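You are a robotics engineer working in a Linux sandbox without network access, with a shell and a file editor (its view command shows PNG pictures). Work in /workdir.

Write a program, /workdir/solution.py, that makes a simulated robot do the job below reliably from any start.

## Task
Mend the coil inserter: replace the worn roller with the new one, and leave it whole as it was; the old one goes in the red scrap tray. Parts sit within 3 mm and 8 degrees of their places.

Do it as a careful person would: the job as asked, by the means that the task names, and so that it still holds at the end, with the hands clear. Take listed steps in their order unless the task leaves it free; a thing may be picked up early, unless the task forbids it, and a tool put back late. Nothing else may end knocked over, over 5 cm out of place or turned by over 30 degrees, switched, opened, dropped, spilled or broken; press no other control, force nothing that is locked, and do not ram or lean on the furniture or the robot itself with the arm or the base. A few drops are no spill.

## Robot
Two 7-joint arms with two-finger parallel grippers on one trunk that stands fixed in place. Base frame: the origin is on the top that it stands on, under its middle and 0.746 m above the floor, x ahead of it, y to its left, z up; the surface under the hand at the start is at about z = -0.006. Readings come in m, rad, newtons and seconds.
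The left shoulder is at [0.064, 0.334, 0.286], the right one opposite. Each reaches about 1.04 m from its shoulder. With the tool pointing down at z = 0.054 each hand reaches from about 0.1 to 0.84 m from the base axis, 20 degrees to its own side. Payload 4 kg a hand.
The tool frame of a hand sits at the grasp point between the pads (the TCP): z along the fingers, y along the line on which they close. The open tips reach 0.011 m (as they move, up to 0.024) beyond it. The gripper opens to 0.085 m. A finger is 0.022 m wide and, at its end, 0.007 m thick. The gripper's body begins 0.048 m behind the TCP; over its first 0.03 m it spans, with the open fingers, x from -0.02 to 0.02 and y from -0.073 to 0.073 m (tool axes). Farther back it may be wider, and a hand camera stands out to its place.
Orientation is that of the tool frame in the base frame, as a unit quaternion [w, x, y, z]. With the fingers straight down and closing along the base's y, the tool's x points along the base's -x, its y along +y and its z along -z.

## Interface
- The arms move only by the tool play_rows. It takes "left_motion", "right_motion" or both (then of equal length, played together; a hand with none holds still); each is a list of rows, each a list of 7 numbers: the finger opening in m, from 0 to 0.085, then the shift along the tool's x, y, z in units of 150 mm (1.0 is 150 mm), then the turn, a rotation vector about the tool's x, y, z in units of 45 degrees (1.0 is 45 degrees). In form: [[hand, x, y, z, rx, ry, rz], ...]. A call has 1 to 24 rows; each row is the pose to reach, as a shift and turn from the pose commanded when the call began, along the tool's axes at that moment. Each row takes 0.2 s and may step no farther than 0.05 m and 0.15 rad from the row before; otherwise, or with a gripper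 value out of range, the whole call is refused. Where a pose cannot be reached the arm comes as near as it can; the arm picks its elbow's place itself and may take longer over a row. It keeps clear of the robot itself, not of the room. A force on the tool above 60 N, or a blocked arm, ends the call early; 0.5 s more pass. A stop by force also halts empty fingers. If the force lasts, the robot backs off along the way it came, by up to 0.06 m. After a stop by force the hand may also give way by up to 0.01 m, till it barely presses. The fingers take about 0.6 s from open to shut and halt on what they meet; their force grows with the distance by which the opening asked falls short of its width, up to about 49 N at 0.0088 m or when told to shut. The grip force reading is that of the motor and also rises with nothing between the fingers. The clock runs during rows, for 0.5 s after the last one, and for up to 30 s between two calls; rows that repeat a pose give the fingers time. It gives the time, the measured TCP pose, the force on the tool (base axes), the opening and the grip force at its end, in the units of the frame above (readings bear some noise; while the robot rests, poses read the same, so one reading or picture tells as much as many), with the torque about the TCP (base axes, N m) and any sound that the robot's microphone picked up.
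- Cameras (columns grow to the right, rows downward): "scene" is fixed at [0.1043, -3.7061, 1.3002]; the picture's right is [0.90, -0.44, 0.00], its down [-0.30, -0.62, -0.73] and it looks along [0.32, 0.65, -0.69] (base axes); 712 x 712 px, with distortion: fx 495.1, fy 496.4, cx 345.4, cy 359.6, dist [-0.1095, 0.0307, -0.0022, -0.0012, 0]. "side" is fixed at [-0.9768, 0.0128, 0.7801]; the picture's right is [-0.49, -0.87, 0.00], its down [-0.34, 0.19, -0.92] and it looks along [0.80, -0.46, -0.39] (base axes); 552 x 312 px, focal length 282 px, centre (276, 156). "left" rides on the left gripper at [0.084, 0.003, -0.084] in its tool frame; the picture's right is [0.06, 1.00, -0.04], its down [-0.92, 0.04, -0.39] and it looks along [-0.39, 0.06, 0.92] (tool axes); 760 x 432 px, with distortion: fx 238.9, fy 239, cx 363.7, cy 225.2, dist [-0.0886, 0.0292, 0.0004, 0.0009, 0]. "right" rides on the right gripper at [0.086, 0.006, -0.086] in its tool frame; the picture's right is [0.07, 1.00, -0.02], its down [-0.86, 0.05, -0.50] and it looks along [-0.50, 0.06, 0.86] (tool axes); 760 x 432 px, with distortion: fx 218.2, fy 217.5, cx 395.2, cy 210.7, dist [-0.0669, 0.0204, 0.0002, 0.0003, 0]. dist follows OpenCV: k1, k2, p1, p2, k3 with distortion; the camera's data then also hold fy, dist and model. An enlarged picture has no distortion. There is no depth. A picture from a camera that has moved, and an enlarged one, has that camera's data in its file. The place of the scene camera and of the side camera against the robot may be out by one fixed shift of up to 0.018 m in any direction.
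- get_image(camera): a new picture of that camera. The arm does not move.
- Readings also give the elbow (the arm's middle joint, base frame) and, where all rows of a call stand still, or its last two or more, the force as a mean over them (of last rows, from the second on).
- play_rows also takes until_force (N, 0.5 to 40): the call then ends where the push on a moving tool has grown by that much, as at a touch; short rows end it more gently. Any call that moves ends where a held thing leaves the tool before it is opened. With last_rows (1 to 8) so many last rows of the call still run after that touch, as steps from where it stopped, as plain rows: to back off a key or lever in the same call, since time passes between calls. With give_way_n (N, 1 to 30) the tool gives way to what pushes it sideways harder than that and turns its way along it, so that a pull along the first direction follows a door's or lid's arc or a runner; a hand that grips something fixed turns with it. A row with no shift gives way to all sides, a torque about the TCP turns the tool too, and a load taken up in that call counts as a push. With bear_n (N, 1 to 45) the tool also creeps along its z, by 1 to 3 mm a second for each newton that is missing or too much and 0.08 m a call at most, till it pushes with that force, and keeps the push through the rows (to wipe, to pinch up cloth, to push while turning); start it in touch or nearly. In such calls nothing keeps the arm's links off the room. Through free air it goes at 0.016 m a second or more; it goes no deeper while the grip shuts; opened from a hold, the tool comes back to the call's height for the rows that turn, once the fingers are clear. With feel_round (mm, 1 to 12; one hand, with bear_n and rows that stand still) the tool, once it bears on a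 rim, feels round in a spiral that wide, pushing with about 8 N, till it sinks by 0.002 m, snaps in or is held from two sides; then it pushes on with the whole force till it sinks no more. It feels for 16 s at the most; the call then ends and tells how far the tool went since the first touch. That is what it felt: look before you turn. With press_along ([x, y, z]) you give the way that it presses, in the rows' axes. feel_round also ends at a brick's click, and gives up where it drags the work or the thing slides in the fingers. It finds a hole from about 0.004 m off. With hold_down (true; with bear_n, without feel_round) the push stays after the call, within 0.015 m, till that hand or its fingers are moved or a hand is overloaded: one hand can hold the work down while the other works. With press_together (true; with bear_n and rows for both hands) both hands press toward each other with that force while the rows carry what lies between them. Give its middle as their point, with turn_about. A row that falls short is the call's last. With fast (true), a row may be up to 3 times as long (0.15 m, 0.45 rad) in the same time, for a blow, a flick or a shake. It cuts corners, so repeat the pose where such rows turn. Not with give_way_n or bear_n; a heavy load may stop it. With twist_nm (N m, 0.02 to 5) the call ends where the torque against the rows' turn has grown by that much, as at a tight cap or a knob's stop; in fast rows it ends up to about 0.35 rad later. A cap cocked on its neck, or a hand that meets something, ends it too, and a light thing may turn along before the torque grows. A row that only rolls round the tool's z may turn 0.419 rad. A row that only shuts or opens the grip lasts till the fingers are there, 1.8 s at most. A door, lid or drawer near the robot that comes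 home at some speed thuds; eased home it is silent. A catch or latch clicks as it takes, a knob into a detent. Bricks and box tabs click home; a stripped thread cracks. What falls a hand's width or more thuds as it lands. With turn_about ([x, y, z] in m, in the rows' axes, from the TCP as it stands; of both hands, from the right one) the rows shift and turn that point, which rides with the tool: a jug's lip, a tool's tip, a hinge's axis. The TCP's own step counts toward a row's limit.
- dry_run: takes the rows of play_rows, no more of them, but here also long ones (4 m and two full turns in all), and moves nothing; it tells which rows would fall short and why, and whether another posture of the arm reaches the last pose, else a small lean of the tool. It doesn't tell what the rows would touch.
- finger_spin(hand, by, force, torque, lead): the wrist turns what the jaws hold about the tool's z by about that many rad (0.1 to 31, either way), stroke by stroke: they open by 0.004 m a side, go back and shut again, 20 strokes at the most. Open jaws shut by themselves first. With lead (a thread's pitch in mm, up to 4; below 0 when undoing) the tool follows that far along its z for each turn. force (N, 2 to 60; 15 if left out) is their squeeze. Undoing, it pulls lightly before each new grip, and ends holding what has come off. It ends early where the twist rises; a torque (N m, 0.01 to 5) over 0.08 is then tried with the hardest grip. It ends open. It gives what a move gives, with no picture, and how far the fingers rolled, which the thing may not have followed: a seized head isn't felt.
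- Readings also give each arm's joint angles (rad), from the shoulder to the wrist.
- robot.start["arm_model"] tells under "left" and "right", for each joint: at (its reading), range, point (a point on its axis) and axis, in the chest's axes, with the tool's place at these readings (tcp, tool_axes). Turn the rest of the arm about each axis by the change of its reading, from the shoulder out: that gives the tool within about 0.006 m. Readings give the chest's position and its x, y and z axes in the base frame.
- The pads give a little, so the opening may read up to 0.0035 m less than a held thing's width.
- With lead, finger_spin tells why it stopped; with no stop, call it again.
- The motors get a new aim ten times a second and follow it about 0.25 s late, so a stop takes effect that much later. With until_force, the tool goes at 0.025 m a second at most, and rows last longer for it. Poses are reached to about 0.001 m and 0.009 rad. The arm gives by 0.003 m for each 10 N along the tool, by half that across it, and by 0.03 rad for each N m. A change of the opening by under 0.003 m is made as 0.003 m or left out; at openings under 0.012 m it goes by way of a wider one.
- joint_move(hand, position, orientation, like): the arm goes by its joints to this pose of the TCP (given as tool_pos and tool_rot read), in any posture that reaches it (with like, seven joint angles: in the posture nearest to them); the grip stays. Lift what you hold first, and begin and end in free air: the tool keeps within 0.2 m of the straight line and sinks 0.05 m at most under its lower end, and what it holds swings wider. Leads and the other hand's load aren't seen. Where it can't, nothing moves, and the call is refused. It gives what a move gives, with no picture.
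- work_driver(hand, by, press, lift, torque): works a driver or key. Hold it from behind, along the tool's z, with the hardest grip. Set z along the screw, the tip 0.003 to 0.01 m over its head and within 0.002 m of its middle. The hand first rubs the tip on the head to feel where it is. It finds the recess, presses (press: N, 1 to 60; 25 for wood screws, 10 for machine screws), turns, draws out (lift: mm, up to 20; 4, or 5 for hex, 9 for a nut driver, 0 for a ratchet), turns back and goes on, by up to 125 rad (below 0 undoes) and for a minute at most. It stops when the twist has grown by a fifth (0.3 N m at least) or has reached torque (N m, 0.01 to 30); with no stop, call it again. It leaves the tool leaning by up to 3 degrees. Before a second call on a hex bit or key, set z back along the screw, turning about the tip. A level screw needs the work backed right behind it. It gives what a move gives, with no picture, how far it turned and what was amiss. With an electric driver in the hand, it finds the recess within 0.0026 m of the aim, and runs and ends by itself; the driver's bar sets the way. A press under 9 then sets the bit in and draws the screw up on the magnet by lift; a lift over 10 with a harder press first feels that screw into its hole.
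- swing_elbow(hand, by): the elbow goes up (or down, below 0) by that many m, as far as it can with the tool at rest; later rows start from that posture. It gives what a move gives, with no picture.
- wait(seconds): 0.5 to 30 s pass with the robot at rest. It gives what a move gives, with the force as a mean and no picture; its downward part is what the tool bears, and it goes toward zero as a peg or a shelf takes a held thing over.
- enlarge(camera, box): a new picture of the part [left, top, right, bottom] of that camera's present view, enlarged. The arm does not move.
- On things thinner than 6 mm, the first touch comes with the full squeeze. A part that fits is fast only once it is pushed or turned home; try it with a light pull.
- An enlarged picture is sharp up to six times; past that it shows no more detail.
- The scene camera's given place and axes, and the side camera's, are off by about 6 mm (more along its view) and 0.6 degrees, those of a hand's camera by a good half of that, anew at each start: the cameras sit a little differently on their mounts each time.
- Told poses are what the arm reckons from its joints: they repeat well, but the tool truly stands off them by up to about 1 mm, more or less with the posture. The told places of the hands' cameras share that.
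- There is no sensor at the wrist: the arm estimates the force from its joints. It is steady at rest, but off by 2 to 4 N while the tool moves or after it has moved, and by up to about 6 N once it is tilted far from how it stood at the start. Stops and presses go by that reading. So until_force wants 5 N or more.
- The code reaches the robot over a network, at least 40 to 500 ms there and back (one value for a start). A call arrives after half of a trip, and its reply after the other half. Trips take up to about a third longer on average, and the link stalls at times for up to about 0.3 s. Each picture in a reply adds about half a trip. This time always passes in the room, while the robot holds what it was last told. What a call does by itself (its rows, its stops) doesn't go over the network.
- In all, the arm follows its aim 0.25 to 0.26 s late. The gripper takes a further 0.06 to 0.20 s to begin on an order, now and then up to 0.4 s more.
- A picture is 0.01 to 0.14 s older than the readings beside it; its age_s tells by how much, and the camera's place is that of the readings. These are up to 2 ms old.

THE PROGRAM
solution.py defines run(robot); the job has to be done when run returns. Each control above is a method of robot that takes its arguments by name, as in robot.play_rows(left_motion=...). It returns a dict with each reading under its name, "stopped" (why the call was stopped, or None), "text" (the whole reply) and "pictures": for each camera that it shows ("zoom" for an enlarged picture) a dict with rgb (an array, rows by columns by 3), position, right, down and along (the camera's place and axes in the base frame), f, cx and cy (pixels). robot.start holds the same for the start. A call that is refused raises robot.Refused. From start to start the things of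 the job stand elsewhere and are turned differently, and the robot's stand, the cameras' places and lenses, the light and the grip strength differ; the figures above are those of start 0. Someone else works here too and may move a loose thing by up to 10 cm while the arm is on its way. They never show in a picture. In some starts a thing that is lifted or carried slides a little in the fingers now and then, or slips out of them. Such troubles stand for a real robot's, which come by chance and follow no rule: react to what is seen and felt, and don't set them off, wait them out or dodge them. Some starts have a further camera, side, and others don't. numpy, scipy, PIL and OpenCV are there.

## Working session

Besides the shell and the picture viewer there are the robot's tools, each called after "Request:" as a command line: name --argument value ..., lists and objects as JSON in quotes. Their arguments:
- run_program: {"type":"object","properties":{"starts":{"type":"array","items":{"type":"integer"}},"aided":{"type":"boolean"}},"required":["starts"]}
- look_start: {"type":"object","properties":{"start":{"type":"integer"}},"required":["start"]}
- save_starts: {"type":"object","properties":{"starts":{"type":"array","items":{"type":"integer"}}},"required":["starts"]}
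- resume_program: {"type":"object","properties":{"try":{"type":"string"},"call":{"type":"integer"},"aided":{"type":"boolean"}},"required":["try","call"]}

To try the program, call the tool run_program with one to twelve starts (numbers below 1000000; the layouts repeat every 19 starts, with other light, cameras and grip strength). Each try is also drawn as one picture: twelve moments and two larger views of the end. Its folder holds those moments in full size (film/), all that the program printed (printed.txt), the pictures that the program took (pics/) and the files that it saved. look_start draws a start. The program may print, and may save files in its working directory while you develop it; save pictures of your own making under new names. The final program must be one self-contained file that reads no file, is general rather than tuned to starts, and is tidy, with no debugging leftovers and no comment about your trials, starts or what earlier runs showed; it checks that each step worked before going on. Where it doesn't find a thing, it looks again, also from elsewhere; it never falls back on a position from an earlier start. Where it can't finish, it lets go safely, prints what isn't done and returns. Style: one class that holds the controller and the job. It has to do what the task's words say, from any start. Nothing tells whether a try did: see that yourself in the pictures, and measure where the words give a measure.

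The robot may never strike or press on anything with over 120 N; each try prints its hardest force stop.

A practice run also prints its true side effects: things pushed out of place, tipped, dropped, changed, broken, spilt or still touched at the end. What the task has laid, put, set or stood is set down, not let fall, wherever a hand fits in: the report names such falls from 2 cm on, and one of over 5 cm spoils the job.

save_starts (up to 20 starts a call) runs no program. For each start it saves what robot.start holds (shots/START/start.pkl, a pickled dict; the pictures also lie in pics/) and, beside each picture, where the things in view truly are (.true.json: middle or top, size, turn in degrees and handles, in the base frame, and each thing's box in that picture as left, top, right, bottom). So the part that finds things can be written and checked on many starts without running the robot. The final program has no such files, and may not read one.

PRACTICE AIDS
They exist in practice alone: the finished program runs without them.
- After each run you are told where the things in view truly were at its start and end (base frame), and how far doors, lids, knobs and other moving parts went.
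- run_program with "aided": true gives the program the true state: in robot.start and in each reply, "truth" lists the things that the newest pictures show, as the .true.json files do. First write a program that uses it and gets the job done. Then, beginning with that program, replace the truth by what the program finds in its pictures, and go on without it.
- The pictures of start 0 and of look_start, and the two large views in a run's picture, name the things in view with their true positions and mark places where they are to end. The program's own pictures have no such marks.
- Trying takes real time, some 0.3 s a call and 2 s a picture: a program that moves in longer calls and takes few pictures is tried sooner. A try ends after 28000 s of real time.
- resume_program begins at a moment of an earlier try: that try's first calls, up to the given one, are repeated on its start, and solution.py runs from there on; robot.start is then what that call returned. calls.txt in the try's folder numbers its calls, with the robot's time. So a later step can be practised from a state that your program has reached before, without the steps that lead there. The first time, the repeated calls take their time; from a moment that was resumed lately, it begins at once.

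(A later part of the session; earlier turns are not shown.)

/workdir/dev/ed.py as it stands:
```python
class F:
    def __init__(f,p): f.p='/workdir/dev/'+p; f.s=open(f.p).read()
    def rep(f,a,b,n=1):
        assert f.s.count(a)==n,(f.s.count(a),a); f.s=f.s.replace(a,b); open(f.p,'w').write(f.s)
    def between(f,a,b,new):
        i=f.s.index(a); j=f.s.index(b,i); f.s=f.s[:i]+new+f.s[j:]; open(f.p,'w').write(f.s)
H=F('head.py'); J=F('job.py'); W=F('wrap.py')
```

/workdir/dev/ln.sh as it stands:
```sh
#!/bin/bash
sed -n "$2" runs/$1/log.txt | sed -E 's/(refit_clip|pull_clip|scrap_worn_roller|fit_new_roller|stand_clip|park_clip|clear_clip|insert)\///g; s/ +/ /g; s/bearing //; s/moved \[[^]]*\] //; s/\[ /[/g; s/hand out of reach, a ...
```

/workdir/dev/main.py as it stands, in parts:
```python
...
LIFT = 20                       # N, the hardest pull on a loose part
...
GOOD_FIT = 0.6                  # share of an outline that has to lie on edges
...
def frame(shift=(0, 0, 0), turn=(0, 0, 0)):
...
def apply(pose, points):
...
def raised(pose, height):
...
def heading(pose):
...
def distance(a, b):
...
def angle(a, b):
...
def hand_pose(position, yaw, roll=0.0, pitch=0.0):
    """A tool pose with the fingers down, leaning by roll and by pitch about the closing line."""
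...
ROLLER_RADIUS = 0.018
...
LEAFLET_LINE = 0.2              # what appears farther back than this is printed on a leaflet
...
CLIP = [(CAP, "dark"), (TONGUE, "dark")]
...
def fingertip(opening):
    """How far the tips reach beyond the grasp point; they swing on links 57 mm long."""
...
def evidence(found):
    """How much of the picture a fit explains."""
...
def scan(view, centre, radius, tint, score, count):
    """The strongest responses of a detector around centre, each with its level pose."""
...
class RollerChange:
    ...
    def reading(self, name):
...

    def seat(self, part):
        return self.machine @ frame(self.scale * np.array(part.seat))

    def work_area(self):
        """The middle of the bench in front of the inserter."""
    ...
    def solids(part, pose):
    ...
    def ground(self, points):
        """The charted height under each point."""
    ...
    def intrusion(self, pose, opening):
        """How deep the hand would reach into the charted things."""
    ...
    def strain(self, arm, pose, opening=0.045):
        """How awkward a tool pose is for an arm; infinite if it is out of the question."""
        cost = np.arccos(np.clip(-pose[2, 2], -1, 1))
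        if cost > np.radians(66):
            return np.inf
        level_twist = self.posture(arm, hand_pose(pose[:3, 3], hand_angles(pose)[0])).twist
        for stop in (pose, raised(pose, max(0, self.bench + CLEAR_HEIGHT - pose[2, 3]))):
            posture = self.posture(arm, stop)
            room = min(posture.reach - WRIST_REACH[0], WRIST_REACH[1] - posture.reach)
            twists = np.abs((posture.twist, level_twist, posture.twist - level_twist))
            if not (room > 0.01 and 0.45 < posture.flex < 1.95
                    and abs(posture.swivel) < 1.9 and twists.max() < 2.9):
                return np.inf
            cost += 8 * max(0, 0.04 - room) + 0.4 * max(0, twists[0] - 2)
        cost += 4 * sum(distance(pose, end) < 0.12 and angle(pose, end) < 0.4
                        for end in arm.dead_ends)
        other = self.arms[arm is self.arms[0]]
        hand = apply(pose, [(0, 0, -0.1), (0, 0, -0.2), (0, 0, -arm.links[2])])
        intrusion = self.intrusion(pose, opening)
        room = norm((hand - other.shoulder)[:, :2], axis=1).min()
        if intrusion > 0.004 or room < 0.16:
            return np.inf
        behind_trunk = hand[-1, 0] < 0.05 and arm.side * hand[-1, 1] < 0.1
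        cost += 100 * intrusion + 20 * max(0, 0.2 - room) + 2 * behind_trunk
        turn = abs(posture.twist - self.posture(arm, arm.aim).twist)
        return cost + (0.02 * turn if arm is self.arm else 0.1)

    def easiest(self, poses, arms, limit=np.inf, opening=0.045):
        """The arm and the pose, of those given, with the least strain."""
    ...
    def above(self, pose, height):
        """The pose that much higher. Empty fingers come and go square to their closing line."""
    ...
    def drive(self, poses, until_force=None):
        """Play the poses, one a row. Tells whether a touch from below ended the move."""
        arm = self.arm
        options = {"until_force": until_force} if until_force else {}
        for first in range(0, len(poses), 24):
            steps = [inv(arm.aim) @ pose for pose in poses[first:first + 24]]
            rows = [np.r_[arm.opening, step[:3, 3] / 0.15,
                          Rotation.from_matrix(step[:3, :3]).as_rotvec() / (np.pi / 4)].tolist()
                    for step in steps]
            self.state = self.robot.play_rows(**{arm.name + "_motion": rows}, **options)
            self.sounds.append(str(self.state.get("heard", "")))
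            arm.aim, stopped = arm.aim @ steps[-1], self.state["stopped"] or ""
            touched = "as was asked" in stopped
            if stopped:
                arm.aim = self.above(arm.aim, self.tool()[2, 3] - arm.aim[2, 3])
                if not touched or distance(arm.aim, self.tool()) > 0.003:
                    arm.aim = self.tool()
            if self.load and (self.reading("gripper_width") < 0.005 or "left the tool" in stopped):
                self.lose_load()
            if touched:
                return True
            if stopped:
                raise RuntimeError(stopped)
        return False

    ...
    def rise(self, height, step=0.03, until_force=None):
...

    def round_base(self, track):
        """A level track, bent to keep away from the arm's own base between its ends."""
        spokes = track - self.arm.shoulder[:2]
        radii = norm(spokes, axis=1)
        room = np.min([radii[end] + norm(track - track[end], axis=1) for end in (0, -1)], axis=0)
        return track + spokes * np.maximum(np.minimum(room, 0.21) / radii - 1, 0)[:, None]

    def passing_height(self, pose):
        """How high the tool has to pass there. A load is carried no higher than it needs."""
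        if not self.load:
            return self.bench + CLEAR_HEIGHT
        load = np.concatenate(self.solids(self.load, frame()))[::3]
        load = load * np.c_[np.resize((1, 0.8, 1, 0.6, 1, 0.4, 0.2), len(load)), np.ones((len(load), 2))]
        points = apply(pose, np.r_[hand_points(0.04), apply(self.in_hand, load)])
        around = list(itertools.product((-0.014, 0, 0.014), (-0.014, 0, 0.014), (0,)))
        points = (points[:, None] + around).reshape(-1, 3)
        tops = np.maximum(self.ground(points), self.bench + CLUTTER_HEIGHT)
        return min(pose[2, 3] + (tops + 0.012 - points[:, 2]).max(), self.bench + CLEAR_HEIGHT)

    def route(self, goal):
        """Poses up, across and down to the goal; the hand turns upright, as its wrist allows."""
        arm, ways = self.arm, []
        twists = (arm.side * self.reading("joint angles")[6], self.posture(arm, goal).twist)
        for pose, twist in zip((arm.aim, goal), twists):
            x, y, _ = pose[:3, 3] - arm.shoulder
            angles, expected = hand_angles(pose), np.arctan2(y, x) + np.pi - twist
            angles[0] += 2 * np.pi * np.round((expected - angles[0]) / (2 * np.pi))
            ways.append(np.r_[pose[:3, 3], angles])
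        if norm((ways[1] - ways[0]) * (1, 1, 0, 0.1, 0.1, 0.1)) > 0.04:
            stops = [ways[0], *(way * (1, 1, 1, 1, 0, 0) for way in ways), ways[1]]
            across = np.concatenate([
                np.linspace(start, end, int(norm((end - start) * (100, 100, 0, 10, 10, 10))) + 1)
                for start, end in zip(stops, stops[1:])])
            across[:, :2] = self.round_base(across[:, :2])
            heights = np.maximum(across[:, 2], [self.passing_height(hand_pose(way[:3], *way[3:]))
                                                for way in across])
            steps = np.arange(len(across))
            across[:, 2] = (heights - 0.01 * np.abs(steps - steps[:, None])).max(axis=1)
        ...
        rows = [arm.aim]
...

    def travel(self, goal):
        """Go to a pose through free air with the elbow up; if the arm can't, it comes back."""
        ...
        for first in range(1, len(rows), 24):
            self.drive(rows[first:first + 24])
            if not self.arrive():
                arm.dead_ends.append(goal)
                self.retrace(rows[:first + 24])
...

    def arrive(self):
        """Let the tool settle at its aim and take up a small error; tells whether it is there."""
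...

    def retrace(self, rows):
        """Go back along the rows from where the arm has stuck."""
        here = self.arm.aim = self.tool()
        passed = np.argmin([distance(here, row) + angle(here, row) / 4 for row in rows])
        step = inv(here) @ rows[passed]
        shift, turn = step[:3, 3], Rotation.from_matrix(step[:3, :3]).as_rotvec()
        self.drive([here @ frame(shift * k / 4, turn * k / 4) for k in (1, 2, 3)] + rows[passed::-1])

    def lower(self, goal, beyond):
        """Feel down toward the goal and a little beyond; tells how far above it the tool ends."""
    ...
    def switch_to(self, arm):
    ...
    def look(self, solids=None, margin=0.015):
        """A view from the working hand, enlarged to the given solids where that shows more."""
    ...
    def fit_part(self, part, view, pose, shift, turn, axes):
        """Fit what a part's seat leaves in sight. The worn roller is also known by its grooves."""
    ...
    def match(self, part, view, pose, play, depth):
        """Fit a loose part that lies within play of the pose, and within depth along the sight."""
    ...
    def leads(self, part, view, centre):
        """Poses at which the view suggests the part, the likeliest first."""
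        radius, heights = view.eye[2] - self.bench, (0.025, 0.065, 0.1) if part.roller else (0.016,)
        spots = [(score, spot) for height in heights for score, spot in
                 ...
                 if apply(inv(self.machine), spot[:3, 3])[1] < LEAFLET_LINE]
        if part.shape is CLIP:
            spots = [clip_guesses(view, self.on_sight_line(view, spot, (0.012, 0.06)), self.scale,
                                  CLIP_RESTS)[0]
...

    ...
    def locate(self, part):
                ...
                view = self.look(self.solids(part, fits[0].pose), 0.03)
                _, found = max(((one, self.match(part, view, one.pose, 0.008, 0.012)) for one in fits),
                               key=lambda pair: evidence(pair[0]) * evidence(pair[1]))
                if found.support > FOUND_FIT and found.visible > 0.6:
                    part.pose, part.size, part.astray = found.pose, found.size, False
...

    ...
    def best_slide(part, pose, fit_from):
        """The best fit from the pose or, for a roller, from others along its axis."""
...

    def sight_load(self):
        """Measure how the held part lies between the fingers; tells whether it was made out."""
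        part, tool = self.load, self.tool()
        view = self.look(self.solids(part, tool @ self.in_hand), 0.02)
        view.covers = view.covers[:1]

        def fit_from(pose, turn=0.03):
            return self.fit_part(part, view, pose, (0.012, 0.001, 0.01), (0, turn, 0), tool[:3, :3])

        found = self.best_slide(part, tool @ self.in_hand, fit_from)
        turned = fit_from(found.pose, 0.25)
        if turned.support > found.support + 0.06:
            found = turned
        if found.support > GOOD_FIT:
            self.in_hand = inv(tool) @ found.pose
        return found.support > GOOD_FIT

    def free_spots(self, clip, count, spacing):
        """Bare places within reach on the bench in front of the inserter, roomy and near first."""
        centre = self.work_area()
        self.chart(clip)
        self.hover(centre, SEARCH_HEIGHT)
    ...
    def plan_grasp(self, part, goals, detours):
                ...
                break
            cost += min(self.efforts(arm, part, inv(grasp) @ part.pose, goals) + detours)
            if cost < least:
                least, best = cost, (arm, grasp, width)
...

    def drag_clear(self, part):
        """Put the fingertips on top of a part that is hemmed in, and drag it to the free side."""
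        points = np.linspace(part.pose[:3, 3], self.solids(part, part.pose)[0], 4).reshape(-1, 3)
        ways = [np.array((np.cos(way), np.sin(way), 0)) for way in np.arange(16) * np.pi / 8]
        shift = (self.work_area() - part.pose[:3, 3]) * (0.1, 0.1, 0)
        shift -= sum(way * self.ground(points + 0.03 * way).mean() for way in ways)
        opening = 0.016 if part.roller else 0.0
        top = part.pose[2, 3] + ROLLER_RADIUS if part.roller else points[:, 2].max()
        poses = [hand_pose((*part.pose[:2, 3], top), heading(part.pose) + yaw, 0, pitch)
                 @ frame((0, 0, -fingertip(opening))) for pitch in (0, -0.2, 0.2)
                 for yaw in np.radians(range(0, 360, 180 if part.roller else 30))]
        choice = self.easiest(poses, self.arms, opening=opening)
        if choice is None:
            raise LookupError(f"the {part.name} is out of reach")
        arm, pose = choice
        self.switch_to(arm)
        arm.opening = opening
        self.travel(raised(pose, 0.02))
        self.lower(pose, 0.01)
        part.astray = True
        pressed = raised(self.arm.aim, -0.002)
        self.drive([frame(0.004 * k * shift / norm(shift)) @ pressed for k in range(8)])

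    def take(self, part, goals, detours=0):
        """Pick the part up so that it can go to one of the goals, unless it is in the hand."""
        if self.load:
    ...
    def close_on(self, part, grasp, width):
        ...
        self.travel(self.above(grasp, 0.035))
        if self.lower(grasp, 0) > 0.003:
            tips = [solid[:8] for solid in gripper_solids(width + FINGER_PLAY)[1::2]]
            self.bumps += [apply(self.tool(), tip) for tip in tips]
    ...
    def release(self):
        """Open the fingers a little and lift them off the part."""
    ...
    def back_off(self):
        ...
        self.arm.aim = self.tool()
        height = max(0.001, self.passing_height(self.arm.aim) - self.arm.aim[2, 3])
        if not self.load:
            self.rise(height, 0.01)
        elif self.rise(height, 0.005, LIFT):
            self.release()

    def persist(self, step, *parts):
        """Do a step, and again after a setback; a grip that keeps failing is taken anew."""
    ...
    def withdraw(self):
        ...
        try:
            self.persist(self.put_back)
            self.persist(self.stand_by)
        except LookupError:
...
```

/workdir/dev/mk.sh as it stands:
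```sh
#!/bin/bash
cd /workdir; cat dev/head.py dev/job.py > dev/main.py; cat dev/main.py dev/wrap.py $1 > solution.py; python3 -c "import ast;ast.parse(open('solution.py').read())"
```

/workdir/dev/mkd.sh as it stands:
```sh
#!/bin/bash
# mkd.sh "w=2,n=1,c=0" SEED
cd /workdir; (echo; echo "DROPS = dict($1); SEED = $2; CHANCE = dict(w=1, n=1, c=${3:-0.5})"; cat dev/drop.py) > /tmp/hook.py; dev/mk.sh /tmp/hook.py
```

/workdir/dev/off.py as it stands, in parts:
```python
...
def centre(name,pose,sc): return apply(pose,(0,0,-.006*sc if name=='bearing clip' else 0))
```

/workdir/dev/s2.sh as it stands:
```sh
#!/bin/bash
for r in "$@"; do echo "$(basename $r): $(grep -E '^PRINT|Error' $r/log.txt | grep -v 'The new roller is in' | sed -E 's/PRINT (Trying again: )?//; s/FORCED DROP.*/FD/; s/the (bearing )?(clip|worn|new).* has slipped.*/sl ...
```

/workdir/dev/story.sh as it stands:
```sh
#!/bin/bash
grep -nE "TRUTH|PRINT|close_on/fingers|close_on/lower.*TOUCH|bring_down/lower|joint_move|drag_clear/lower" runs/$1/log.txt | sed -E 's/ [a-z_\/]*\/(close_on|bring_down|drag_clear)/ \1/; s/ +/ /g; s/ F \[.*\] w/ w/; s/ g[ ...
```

View /workdir/pics/v1.png

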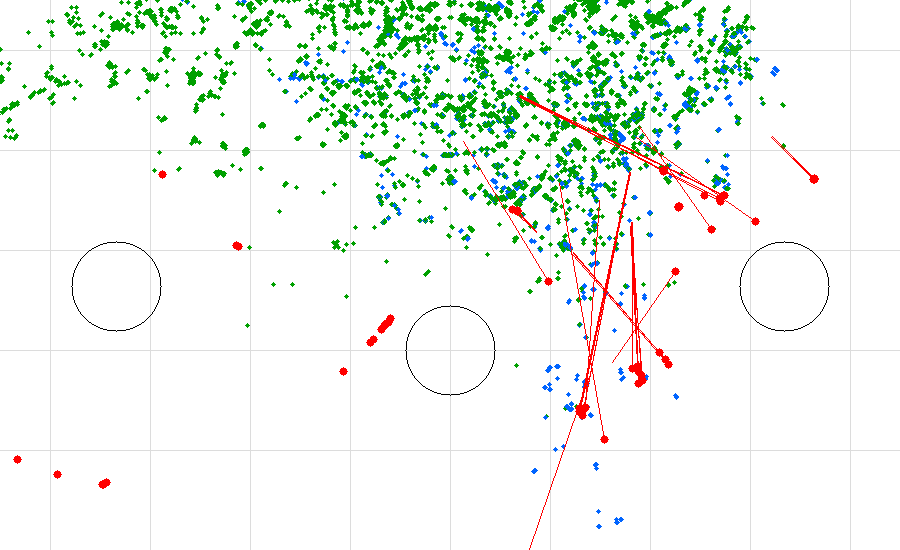

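```bash
cd /workdir/dev; grep -h "out of reach" ../runs/024_start114/log.txt | head -1 | cut -c100-400; cat > /tmp/e.py <<'E'
from ed import *
J.rep('''        cost += 4 * sum(distance(pose, end) < 0.12 and angle(pose, end) < 0.4
                        for end in arm.dead_ends)
''','''        cost += sum(max(0, 8 - 16 * angle(pose, end))
                    for end in arm.dead_ends if distance(pose, end) < 0.12)
''')
J.between('''    def round_base(self, track):''','''    def passing_height''','''    def round_posts(self, track):
        """A level track, bent between its ends to keep away from the trunk and the arm's base."""
        for post, berth in (((0, 0), 0.13), (self.arm.shoulder[:2], 0.21)):
            radii = norm(track - post, axis=1)
            room = np.minimum(*(radii[end] + norm(track - track[end], axis=1) for end in (0, -1)))
            track = post + (track - post) * np.maximum(np.minimum(room, berth) / radii, 1)[:, None]
        return track

''')
J.rep('self.round_base(','self.round_posts(')
J.rep('''        load = np.concatenate(self.solids(self.load, frame()))[::3]
        load = load * np.c_[np.resize((1, 0.8, 1, 0.6, 1, 0.4, 0.2), len(load)), np.ones((len(load), 2))]
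''','''        load = np.concatenate(self.solids(self.load, frame()))[::3]
        load[:, 0] *= np.resize((1, 0.8, 1, 0.6, 1, 0.4, 0.2), len(load))
''')
J.rep('''                    arm.aim = self.tool()
            if self.load and (''','''                    arm.aim = self.tool()
            elif "out of reach" in self.state["text"] and not self.is_at(arm.aim):
                arm.aim = self.tool()
            if self.load and (''')
J.rep('''            self.drive(rows[first:first + 24])
            if not self.arrive():
''','''            leg = rows[first:first + 24]
            self.drive(leg)
            if not self.arrive(leg[-1]):
''')
J.between('''    def arrive(self):''','''    def retrace''','''    def arrive(self, goal):
        """Let the tool settle at a goal and take up a small error; tells whether it is there."""
        if distance(goal, self.tool()) > 0.0025:
            self.drive([self.arm.aim] * 2)
        if 0.0025 < distance(goal, self.tool()) < 0.012 and angle(goal, self.tool()) < 0.1:
            self.arm.aim = self.tool()
            self.drive([goal] * 2)
        return self.is_at(goal)

''')
J.rep('''    def seat(self, part):''','''    def is_at(self, pose):
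        return distance(pose, self.tool()) < 0.006 and angle(pose, self.tool()) < 0.04

    def seat(self, part):''')
J.rep('''        self.drive([here @ frame(shift * k / 4, turn * k / 4) for k in (1, 2, 3)] + rows[passed::-1])
''','''        onto_route = [here @ frame(shift * k / 4, turn * k / 4) for k in (1, 2, 3)]
        self.drive(onto_route + rows[passed::-1])
''')
J.between('''    def sight_load(self):''','''    def free_spots''','''    def sight_load(self):
        """Measure how the held part lies between the fingers; tells whether it was made out.

        A clip that is held by its sides shows too little of itself to be measured.
        """
        part, tool = self.load, self.tool()
        view = self.look(self.solids(part, tool @ self.in_hand), 0.02)
        view.covers = view.covers[:1]

        def fit_from(pose, turn=0.03):
            return self.fit_part(part, view, pose, (0.012, 0.001, 0.01), (0, turn, 0), tool[:3, :3])

        found = self.best_slide(part, tool @ self.in_hand, fit_from)
        turned = fit_from(found.pose, 0.25) if part.roller else found
        if turned.support > found.support + 0.06:
            found = turned
        if found.support > GOOD_FIT and self.reading("gripper_width") > 0.02:
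            self.in_hand = inv(tool) @ found.pose
        return found.support > GOOD_FIT

''')
J.between('''        radius, heights = view.eye[2]''','''        if part.shape is CLIP:
            spots = [clip_g''','''        radius = view.eye[2] - self.bench
        levels = self.bench + np.array((0.025, 0.065, 0.1) if part.roller else (0.016,))
        spots = [(score, spot) for level in levels for score, spot in
                 scan(view, (*centre[:2], level), radius, part.tint, part.detector, 30)
                 if apply(inv(self.machine), spot[:3, 3])[1] < LEAFLET_LINE]
''')
J.rep('''                _, found = max(((one, self.match(part, view, one.pose, 0.008, 0.012)) for one in fits),
                               key=lambda pair: evidence(pair[0]) * evidence(pair[1]))
''','''                pairs = [(one, self.match(part, view, one.pose, 0.008, 0.012)) for one in fits]
                _, found = max(pairs, key=lambda pair: evidence(pair[0]) * evidence(pair[1]))
''')
J.rep('''            self.persist(self.put_back)
''','''            self.persist(self.back_off)
''')
E
PYTHONPATH=. python3 /tmp/e.py; ./mk.sh; cd ..; W=220 dev/ln.sh 024_start112 "241,272p" | grep -v INHAND; python3 dev/ov.py 3 runs/024_start112 $(sed -n 241,258p runs/024_start112/log.txt | grep -oE "fit [0-9]+" | cut -d' ' -f2)
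```

```text
0 -1  0] w 0.0425 g0 j3,7 -0.1 -2.5 dq -0.1,0.0,-0.1,0.0,0.1,0.1,-0.0 {'left hand out of reach, approached as far as the arm can': "row 22 (row 22: the arm would meet the robot's body; short by 0.012 m and 0.035 rad)"}
 fit 157 pic 32 new roller sup 0.65 vis 0.76 [0.3349 -0.0404 0.0609] 0.1deg ERR [-8.1 50.6 0.9]
 fit 158 pic 32 new roller sup 0.64 vis 0.82 [0.3503 -0.1435 0.0603] 0.6deg ERR [7.3 -52.5 0.3]
99 215s clip_places/free_spots/hover/travel r [0.234, -0.1073, 0.2297] [-60 0 0] F [-1 0 -2] w 0.0851 g0  
101 221s take/travel r [0.3783, 0.0675, 0.1089] [-95 -8 -9] F [0 0 0] w 0.0429 g0  
 fit 159 pic 34 clip sup 0.90 vis 1.00 [0.3663 0.0645 0.008 ] 7.5deg ERR [0. 1.1 2.1]
103 223s take/close_on/travel r [0.3651, 0.0673, 0.062] [-98 0 -9] F [-1 -1 0] w 0.0429 g0  
104 226s take/close_on/lower r [0.3655, 0.0674, 0.033] [-98 0 -9] F [-1 -1 2] w 0.0429 g0  {'stopped': 'TOUCH'}
105 228s take/close_on/lower r [0.3658, 0.0675, 0.0329] [-98 0 -9] F [-1 -1 2] w 0.0429 g0  {'stopped': 'TOUCH'}
PRINT Trying again: something is in the way of the clip
106 232s back_off/rise r [0.366, 0.0676, 0.1649] [-98 0 -9] F [0 0 -3] w 0.0429 g0  
107 234s clip_places/free_spots/hover/travel r [0.2341, -0.1073, 0.2289] [-90 0 0] F [1 1 0] w 0.0851 g0  
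109 241s take/travel r [0.3668, 0.0694, 0.1067] [172 0 0] F [-1 0 1] w 0.0355 g0  
 fit 160 pic 36 clip sup 0.97 vis 1.00 [0.3678 0.0635 0.0084] 1.0deg ERR [1.5 0. 2.4]
111 243s take/close_on/travel r [0.3677, 0.0683, 0.0615] [172 0 0] F [-1 1 1] w 0.0355 g0  
112 245s take/close_on/lower r [0.3673, 0.0712, 0.0368] [173 0 0] F [0 4 2] w 0.0355 g0  {'stopped': 'TOUCH'}
113 247s take/close_on/lower r [0.3667, 0.0716, 0.0352] [173 1 0] F [-1 5 1] w 0.0352 g0  {'stopped': 'TOUCH'}
PRINT Trying again: something is in the way of the clip
114 251s back_off/rise r [0.3686, 0.0686, 0.1655] [173 0 0] F [0 0 -1] w 0.0355 g0  
115 253s clip_places/free_spots/hover/travel r [0.2358, -0.1129, 0.2286] [180 -1 0] F [0 0 0] w 0.0848 g0  
116 255s clip_places/free_spots/hover/travel/arrive r [0.2361, -0.1123, 0.2283] [180 0 0] F [0 0 0] w 0.0848 g0  
117 256s clip_places/free_spots/hover/travel/arrive r [0.2348, -0.107, 0.2303] [-180 0 0] F [0 -1 0] w 0.0848 g0  
119 262s take/drag_clear/travel r [0.3663, 0.0648, 0.0596] [-179 0 0] F [0 1 0] w 0.0 g32  
120 265s take/drag_clear/lower r [0.3671, 0.0653, 0.0368] [-179 0 0] F [0 0 2] w 0.0 g32  {'stopped': 'TOUCH'}
121 268s take/drag_clear r [0.3604, 0.058, 0.0435] [-177 1 1] F [6 32 4] w 0.0 g32  
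PRINT Trying again: the fingers had no room at the clip
122 271s back_off/rise r [0.3596, 0.038, 0.1564] [-179 0 0] F [0 1 -2] w 0.0 g32  
123 273s locate/hover/travel r [0.3676, 0.0401, 0.2207] [178 -1 -1] F [-1 2 -1] w 0.0851 g0  
124 274s locate/hover/travel/arrive r [0.3676, 0.0401, 0.2206] [178 -1 -1] F [-1 2 -1] w 0.0851 g0  
125 276s locate/hover/travel/retrace r [0.3602, 0.0602, 0.1648] [-177 1 1] F [0 1 2] w 0.0851 g0  
PRINT Trying again: the arm fell short of its goal
126 278s back_off/rise r [0.3604, 0.0599, 0.166] [-177 1 1] F [0 1 1] w 0.0851 g0  
127 280s locate/hover/travel r [0.3675, 0.0633, 0.2299] [-150 0 0] F [-1 0 -2] w 0.0851 g0  
```

View /workdir/pics/v1.png

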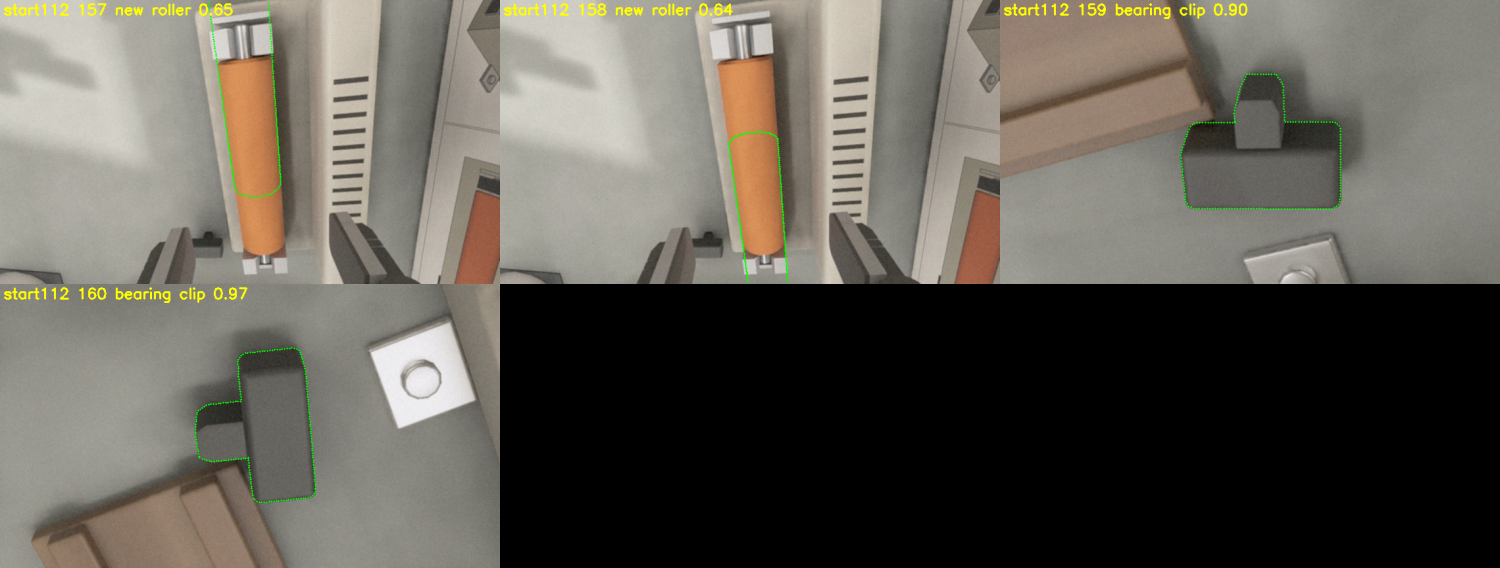

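```bash
cd /workdir/dev; cat > /tmp/e.py <<'E'
from ed import *
J.between('''    def drag_clear(self, part):''','''    def take(self''','''    def drag_clear(self, part):
        """Put the fingertips on top of a part that is hemmed in, and drag it to the free side."""
        points = np.linspace(part.pose[:3, 3], self.solids(part, part.pose)[0], 4).reshape(-1, 3)
        opening = 0.016 if part.roller else 0.0
        top = part.pose[2, 3] + ROLLER_RADIUS if part.roller else points[:, 2].max()
        poses = [hand_pose((*part.pose[:2, 3], top), heading(part.pose) + yaw, 0, pitch)
                 @ frame((0, 0, -fingertip(opening))) for pitch in (0, -0.2, 0.2)
                 for yaw in np.radians(range(0, 360, 180 if part.roller else 30))]
        shifts = [0.028 * np.array((np.cos(a), np.sin(a), 0)) for a in np.arange(16) * np.pi / 8]
        free_side = ((self.work_area() - part.pose[:3, 3]) / 350
                     - sum(shift * self.ground(points + shift).mean() for shift in shifts))
        for shift in sorted(shifts, key=lambda shift: -shift @ free_side)[:7]:
            roomy = [pose for pose in poses if not self.intrusion(frame(shift) @ pose, opening)]
            choice = self.easiest(roomy, self.arms, opening=opening)
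            if choice:
                arm, pose = choice
                self.switch_to(arm)
                arm.opening, part.astray = opening, True
                self.travel(raised(pose, 0.02))
                self.lower(pose, 0.01)
                pressed = raised(arm.aim, -0.002)
                self.drive([frame(shift * k / 7) @ pressed for k in range(8)], LIFT)
                return

''')
J.rep('''        if self.lower(grasp, 0) > 0.003:
''','''        gap = self.lower(grasp, 0)
        if gap > (0.003 if part.roller else 0.006):
''')
J.rep('''part, inv(grasp) @ part.pose
        self.in_hand[1, 3]''','''part, inv(self.above(grasp, gap)) @ part.pose
        self.in_hand[1, 3]''')
J.rep('''        here = self.arm.aim = self.tool()
''','''        here = self.arm.aim
''')
J.rep('''        self.arm.aim = self.tool()
        height = max(0.001, self.passing_height(self.arm.aim) - self.arm.aim[2, 3])
        if not self.load:
            self.rise(height, 0.01)
        elif self.rise(height, 0.005, LIFT):
            self.release()
''','''        height = max(0.001, self.passing_height(self.arm.aim) - self.arm.aim[2, 3])
        if not self.load:
            self.rise(height, 0.01)
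        elif self.rise(height, 0.005, LIFT):
            self.release()
        self.arm.aim = self.tool()
''')
E
PYTHONPATH=. python3 /tmp/e.py; cd ..; dev/mkd.sh "w=1,n=1,c=3" 12 0.6;  dev/story.sh 024_start109 6 60 | grep -B12 -A8 "no room" | paste - - | cut -c1-190
```

```text
765: TRUTH clip [0.208, 0.055, 0.012] -40.0 40	772:227 close_on/fingers r [0.2065, 0.0518, 0.0371] [-130 0 0] w 0.016
782:233 bring_down/lower r [0.1186, 0.1132, 0.0348] [-175 0 -39] w 0.0164	786: TRUTH clip [0.106, 0.112, 0.013] -85.0 0
792:242 close_on/fingers r [0.1066, 0.1119, 0.0387] [-85 0 0] w 0.0364	804:249 bring_down/lower r [0.2899, 0.0275, 0.1132] [-85 0 0] w 0.0364
808: TRUTH clip [0.29, 0.028, 0.088] -85.0 0	809: TRUTH clip [0.161, -0.165, 0.012] -83.0 40
833:277 close_on/lower l [0.2068, -0.1475, 0.0767] [98 39 27] w 0.0452	834:278 close_on/lower l [0.2031, -0.148, 0.076] [97 40 27] w 0.0452
835:PRINT something is in the way of the clip	839:283 drag_clear/lower l [0.1668, -0.1643, 0.0584] [38 0 0] w 0.0
841:PRINT the fingers had no room at the clip	848: TRUTH clip [0.158, -0.133, 0.007] -108.0 90
889:301 close_on/fingers r [0.164, -0.1134, 0.0254] [-108 0 -36] w 0.0364	903:311 bring_down/lower r [0.1252, 0.1149, 0.0324] [5 0 55] w 0.0364
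907: TRUTH clip [0.106, 0.114, 0.013] 5.0 0	910: TRUTH clip [0.289, 0.028, 0.086] -85.0 0
914:320 close_on/fingers r [0.1055, 0.115, 0.039] [5 1 0] w 0.0368	926:327 bring_down/lower r [0.3042, -0.1442, 0.1135] [-85 0 0] w 0.0368
927:328 bring_down/lower r [0.3041, -0.1443, 0.1135] [-85 0 1] w 0.0368	
```

Request:
run_program --starts '[116,117,118,119,120,121,122,123]' --aided true

```text
start 116: the program ran to its end; ended at 687 s after 374 calls; force stops 0; side effects: none; picture: runs/025_start116/film.png
truly, at the start (base frame, m): new roller middle [0.105, -0.115, 0.009], turned 73.0 degrees; bearing clip middle [0.327, -0.08, 0.073], turned -45.0 degrees; bearing clip middle [0.439, -0.193, 0.073], turned -45.0 degrees; worn roller middle [0.383, -0.136, 0.054], turned -45.0 degrees; scrap tray top [0.46, -0.345, -0.004], turned -64.0 degrees; roller leaflet middle [0.538, 0.048, 0.123], turned -47.0 degrees; red scrap tray middle [0.46, -0.345, 0.007], turned -64.0 degrees; window handle middle [0.587, 0.241, 0.729], turned to 0.0 degrees (shut 0.0, open 90.0)
truly, at the end (base frame, m): new roller middle [0.384, -0.137, 0.054], turned 135.0 degrees; bearing clip middle [0.327, -0.08, 0.073], turned -45.0 degrees; bearing clip middle [0.439, -0.193, 0.073], turned -45.0 degrees; worn roller middle [0.458, -0.341, 0.013], turned 26.0 degrees; scrap tray top [0.462, -0.348, -0.004], turned -64.0 degrees; disc binding leaflet middle [0.189, 0.432, 0.123], turned -45.0 degrees; green binding disc middle [0.137, 0.148, 0.011], turned 45.0 degrees; red binding disc middle [0.11, 0.122, 0.011], turned 45.0 degrees; blue binding disc middle [0.083, 0.095, 0.011], turned 45.0 degrees; roller leaflet middle [0.538, 0.048, 0.123], turned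 -47.0 degrees
truly, parts that move: window handle turns from 0 (shut) to 90 (open) degrees: 0 at the start, 0 to 0 on the way, 0 at the end
The new roller is in, both clips are hom

start 117: the program ran to its end; ended at 867 s after 511 calls; force stops 0; side effects: none; picture: runs/025_start117/film.png
truly, at the start (base frame, m): new roller middle [0.169, -0.001, 0.015], turned -174.0 degrees; bearing clip middle [0.321, -0.022, 0.08], turned -89.0 degrees; bearing clip middle [0.324, -0.184, 0.08], turned -89.0 degrees; worn roller middle [0.322, -0.103, 0.061], turned -89.0 degrees; scrap tray top [0.283, -0.341, 0.002], turned -88.0 degrees; roller leaflet middle [0.585, -0.145, 0.138], turned -88.0 degrees; banded greyboard pack middle [0.522, -0.571, 0.025], turned -97.0 degrees; banded greyboard pack middle [0.523, -0.567, 0.007], turned -94.0 degrees; red scrap tray middle [0.283, -0.341, 0.013], turned -88.0 degrees; green binding disc middle [0.341, 0.272, 0.016], turned 1.0 degrees; red binding disc middle [0.304, 0.272, 0.016], turned 1.0 degrees
truly, at the end (base frame, m): new roller middle [0.322, -0.103, 0.061], turned -89.0 degrees; bearing clip middle [0.349, -0.042, 0.044], turned 178.0 degrees; bearing clip middle [0.321, -0.022, 0.08], turned 90.0 degrees; worn roller middle [0.28, -0.344, 0.019], turned -177.0 degrees; scrap tray top [0.281, -0.344, 0.002], turned -88.0 degrees; punched pocket notebook middle [0.281, 0.602, 0.047], turned 1.0 degrees; red scrap tray middle [0.281, -0.344, 0.013], turned -88.0 degrees
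Stopped: the bearing clip is nowhere to  refit the second clip

start 118: the program ran to its end; ended at 704 s after 384 calls; force stops 0; side effects: none; picture: runs/025_start118/film.png
truly, at the start (base frame, m): new roller middle [0.241, 0.007, 0.014], turned -99.0 degrees; bearing clip middle [0.328, 0.035, 0.081], turned -80.0 degrees; bearing clip middle [0.358, -0.129, 0.081], turned -80.0 degrees; worn roller middle [0.343, -0.047, 0.061], turned -80.0 degrees; scrap tray top [0.338, -0.303, 0.001], turned -77.0 degrees; roller leaflet middle [0.602, 0.009, 0.137], turned -79.0 degrees; red scrap tray middle [0.338, -0.303, 0.011], turned -77.0 degrees; green binding disc middle [0.304, 0.327, 0.016], turned 10.0 degrees; red binding disc middle [0.265, 0.32, 0.016], turned 10.0 degrees; blue binding disc middle [0.227, 0.313, 0.016], turned 10.0 degrees; yellow binding disc middle [0.188, 0.306, 0.016], turned 10.0 degrees
truly, at the end (base frame, m): new roller middle [0.344, -0.047, 0.061], turned -80.0 degrees; bearing clip middle [0.328, 0.035, 0.081], turned 100.0 degrees; bearing clip middle [0.358, -0.129, 0.081], turned -81.0 degrees; worn roller middle [0.338, -0.304, 0.018], turned -166.0 degrees; scrap tray top [0.338, -0.307, 0.001], turned -76.0 degrees; punched pocket notebook middle [0.187, 0.641, 0.048], turned 10.0 degrees; yellow binding disc middle [0.188, 0.306, 0.016], turned 10.0 degrees; blue binding disc middle [0.227, 0.313, 0.016], turned 10.0 degrees; red binding disc middle [0.265, 0.32, 0.016], turned 10.0 degrees; green binding disc middle [0.304, 0.327, 0.016], turned 10.0 degrees
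The new roller is in, both clips are hom

start 119: the program ran to its end; ended at 608 s after 326 calls; force stops 0; side effects: none; picture: runs/025_start119/film.png
truly, at the start (base frame, m): new roller middle [0.427, 0.1, 0.016], turned 128.0 degrees; bearing clip middle [0.353, -0.042, 0.08], turned -97.0 degrees; bearing clip middle [0.334, -0.198, 0.08], turned -97.0 degrees; worn roller middle [0.343, -0.12, 0.061], turned -97.0 degrees; scrap tray top [0.274, -0.301, 0.003], turned -91.0 degrees; roller leaflet middle [0.588, -0.179, 0.129], turned -98.0 degrees; red scrap tray middle [0.274, -0.301, 0.013], turned -91.0 degrees; green binding disc middle [0.421, 0.249, 0.021], turned -7.0 degrees; red binding disc middle [0.378, 0.254, 0.021], turned -7.0 degrees; blue binding disc middle [0.336, 0.259, 0.021], turned -7.0 degrees; disc binding leaflet middle [0.668, 0.384, 0.129], turned -97.0 degrees; yellow binding disc middle [0.293, 0.264, 0.021], turned -7.0 degrees
truly, at the end (base frame, m): new roller middle [0.344, -0.12, 0.061], turned -97.0 degrees; bearing clip middle [0.353, -0.042, 0.08], turned 83.0 degrees; bearing clip middle [0.334, -0.198, 0.08], turned -97.0 degrees; worn roller middle [0.271, -0.296, 0.02], turned 179.0 degrees; scrap tray top [0.274, -0.301, 0.003], turned -91.0 degrees; punched pocket notebook middle [0.397, 0.583, 0.056], turned -7.0 degrees
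The new roller is in, both clips are hom

start 120: the program ran to its end; ended at 610 s after 349 calls; force stops 0; side effects: none; picture: runs/025_start120/film.png
truly, at the start (base frame, m): new roller middle [0.401, 0.199, 0.016], turned -23.0 degrees; bearing clip middle [0.331, 0.021, 0.081], turned -87.0 degrees; bearing clip middle [0.341, -0.14, 0.081], turned -87.0 degrees; worn roller middle [0.336, -0.06, 0.062], turned -87.0 degrees; scrap tray top [0.286, -0.222, 0.003], turned -93.0 degrees; red scrap tray middle [0.286, -0.222, 0.014], turned -93.0 degrees; roller leaflet middle [0.564, -0.09, 0.133], turned -88.0 degrees; green binding disc middle [0.339, 0.316, 0.018], turned 3.0 degrees; red binding disc middle [0.301, 0.314, 0.018], turned 3.0 degrees; banded greyboard pack middle [0.551, -0.488, 0.027], turned -87.0 degrees; blue binding disc middle [0.263, 0.311, 0.018], turned 3.0 degrees; banded greyboard pack middle [0.551, -0.484, 0.008], turned -83.0 degrees; yellow binding disc middle [0.226, 0.309, 0.018], turned 3.0 degrees
truly, at the end (base frame, m): new roller middle [0.335, -0.06, 0.062], turned -87.0 degrees; bearing clip middle [0.331, 0.021, 0.081], turned 94.0 degrees; bearing clip middle [0.341, -0.14, 0.081], turned 94.0 degrees; worn roller middle [0.272, -0.239, 0.02], turned -8.0 degrees; scrap tray top [0.287, -0.222, 0.003], turned -94.0 degrees; punched pocket notebook middle [0.262, 0.642, 0.048], turned 3.0 degrees; yellow binding disc middle [0.226, 0.309, 0.018], turned 3.0 degrees; blue binding disc middle [0.263, 0.311, 0.018], turned 3.0 degrees
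Stopped: the bearing clip is nowhere to  refit the second clip

start 121: the program ran to its end; ended at 740 s after 410 calls; force stops 0; side effects: none; picture: runs/025_start121/film.png
truly, at the start (base frame, m): new roller middle [0.253, 0.011, 0.013], turned -79.0 degrees; bearing clip middle [0.346, 0.02, 0.077], turned -88.0 degrees; bearing clip middle [0.352, -0.141, 0.077], turned -88.0 degrees; worn roller middle [0.349, -0.06, 0.058], turned -88.0 degrees; scrap tray top [0.301, -0.284, -0.001], turned -75.0 degrees; roller leaflet middle [0.567, 0.025, 0.135], turned -91.0 degrees; red scrap tray middle [0.301, -0.284, 0.009], turned -75.0 degrees; banded greyboard pack middle [0.582, -0.53, 0.023], turned -131.0 degrees; banded greyboard pack middle [0.584, -0.527, 0.005], turned -127.0 degrees
truly, at the end (base frame, m): new roller middle [0.348, -0.061, 0.058], turned -88.0 degrees; bearing clip middle [0.346, 0.02, 0.077], turned -88.0 degrees; bearing clip middle [0.352, -0.141, 0.077], turned -88.0 degrees; worn roller middle [0.302, -0.286, 0.016], turned -163.0 degrees; scrap tray top [0.297, -0.288, -0.001], turned -74.0 degrees; punched pocket notebook middle [0.289, 0.643, 0.046], turned 2.0 degrees; yellow binding disc middle [0.245, 0.31, 0.015], turned 2.0 degrees
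The new roller is in, both clips are hom

start 122: the program ran to its end; ended at 443 s after 274 calls; force stops 0; side effects: none; picture: runs/025_start122/film.png
truly, at the start (base frame, m): new roller middle [0.166, 0.07, 0.017], turned -34.0 degrees; bearing clip middle [0.363, 0.023, 0.088], turned -88.0 degrees; bearing clip middle [0.37, -0.154, 0.088], turned -88.0 degrees; worn roller middle [0.366, -0.065, 0.067], turned -88.0 degrees; scrap tray top [0.378, -0.306, 0.002], turned -116.0 degrees; roller leaflet middle [0.579, 0.044, 0.129], turned -85.0 degrees; banded greyboard pack middle [0.611, -0.547, 0.027], turned -107.0 degrees; banded greyboard pack middle [0.611, -0.543, 0.008], turned -103.0 degrees; green binding disc middle [0.382, 0.311, 0.018], turned 2.0 degrees; red binding disc middle [0.342, 0.31, 0.018], turned 2.0 degrees; blue binding disc middle [0.301, 0.308, 0.018], turned 2.0 degrees; red scrap tray middle [0.378, -0.306, 0.011], turned -116.0 degrees; yellow binding disc middle [0.261, 0.306, 0.018], turned 2.0 degrees
truly, at the end (base frame, m): new roller middle [0.366, -0.065, 0.067], turned -87.0 degrees; bearing clip middle [0.363, 0.023, 0.088], turned -88.0 degrees; bearing clip middle [0.37, -0.154, 0.088], turned 92.0 degrees; worn roller middle [0.366, -0.328, 0.02], turned -12.0 degrees; scrap tray top [0.365, -0.334, 0.002], turned -102.0 degrees; punched pocket notebook middle [0.308, 0.638, 0.051], turned 2.0 degrees; yellow binding disc middle [0.261, 0.306, 0.018], turned 2.0 degrees
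The new roller is in, both clips are hom

start 123: the program ran to its end; ended at 638 s after 331 calls; force stops 0; side effects: none; picture: runs/025_start123/film.png
truly, at the start (base frame, m): new roller middle [0.287, 0.124, 0.02], turned 14.0 degrees; bearing clip middle [0.341, 0.029, 0.082], turned -76.0 degrees; bearing clip middle [0.381, -0.137, 0.082], turned -76.0 degrees; worn roller middle [0.361, -0.054, 0.062], turned -76.0 degrees; scrap tray top [0.331, -0.251, -0.001], turned 96.0 degrees; red scrap tray middle [0.331, -0.251, 0.009], turned 96.0 degrees; roller leaflet middle [0.602, 0.029, 0.121], turned -77.0 degrees; green binding disc middle [0.302, 0.317, 0.016], turned 14.0 degrees; red binding disc middle [0.262, 0.307, 0.016], turned 14.0 degrees; blue binding disc middle [0.223, 0.298, 0.016], turned 14.0 degrees; banded greyboard pack middle [0.692, -0.481, 0.022], turned -77.0 degrees; yellow binding disc middle [0.184, 0.288, 0.016], turned 14.0 degrees
truly, at the end (base frame, m): new roller middle [0.361, -0.055, 0.062], turned 104.0 degrees; bearing clip middle [0.341, 0.029, 0.082], turned -76.0 degrees; bearing clip middle [0.381, -0.137, 0.082], turned 103.0 degrees; worn roller middle [0.335, -0.251, 0.017], turned 5.0 degrees; scrap tray top [0.331, -0.251, -0.001], turned 96.0 degrees; punched pocket notebook middle [0.164, 0.624, 0.049], turned 14.0 degrees; yellow binding disc middle [0.184, 0.288, 0.016], turned 14.0 degrees; blue binding disc middle [0.223, 0.298, 0.016], turned 14.0 degrees; red binding disc middle [0.262, 0.307, 0.016], turned 14.0 degrees; green binding disc middle [0.302, 0.317, 0.016], turned 14.0 degrees
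The new roller is in, both clips are hom
```

```bash
cd /workdir; cp dev/main.py dev/main_v6.py; wc -l dev/head.py dev/job.py dev/main.py; ls runs | tail -12; dev/s2.sh runs/025* | cut -c1-220 | head -80
```

```text
   587 dev/head.py
  1067 dev/job.py
  1654 dev/main.py
  3308 total
024_start112
024_start113
024_start114
024_start115
025_start116
025_start117
025_start118
025_start119
025_start120
025_start121
025_start122
025_start123
025_start116:  slip-clip; FD; slip-clip; FD; slip-worn; FD; slip-new; the bearing clip is not where it was; FD; slip-clip; the fingers missed the bearing clip; FD; slip-clip; the bearing clip is not where it was; the fin
025_start117:  FD; slip-clip; FD; slip-clip; FD; slip-worn; FD; slip-new; FD; slip-clip; the fingers missed the bearing clip x2; the bearing clip is not where it was; Stopped: the bearing clip is nowhere to be seen. N;
025_start118:  FD; slip-clip; FD; slip-clip; FD; slip-worn; FD; slip-new; the bearing clip is not where it was; FD; slip-clip; the bearing clip is not where it was; slip-clip; the bearing clip is not where it was;
025_start119:  FD; slip-clip; FD; slip-worn; something is in the way of the new roller; FD; slip-new; something is in the way of the new roller; the bearing clip is not where it was; FD; slip-clip; FD; slip-clip;
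025_start120:  FD; slip-clip; FD; slip-clip; FD; slip-worn; FD; slip-new; FD; slip-clip; the bearing clip is not where it was; Stopped: the bearing clip is nowhere to be seen. N;
025_start121:  FD; slip-clip; FD; slip-worn; FD; slip-new; the bearing clip is not where it was; FD; slip-clip; FD; slip-clip x2; the bearing clip is not where it was; the fingers missed the bearing clip;
025_start122:  FD; slip-clip; FD; slip-clip; FD; slip-worn; FD; slip-new; the bearing clip is not where it was; FD; slip-clip;
025_start123:  FD; slip-clip; FD; slip-clip; FD; slip-worn; FD; slip-new; FD; slip-clip; the fingers missed the bearing clip;
```

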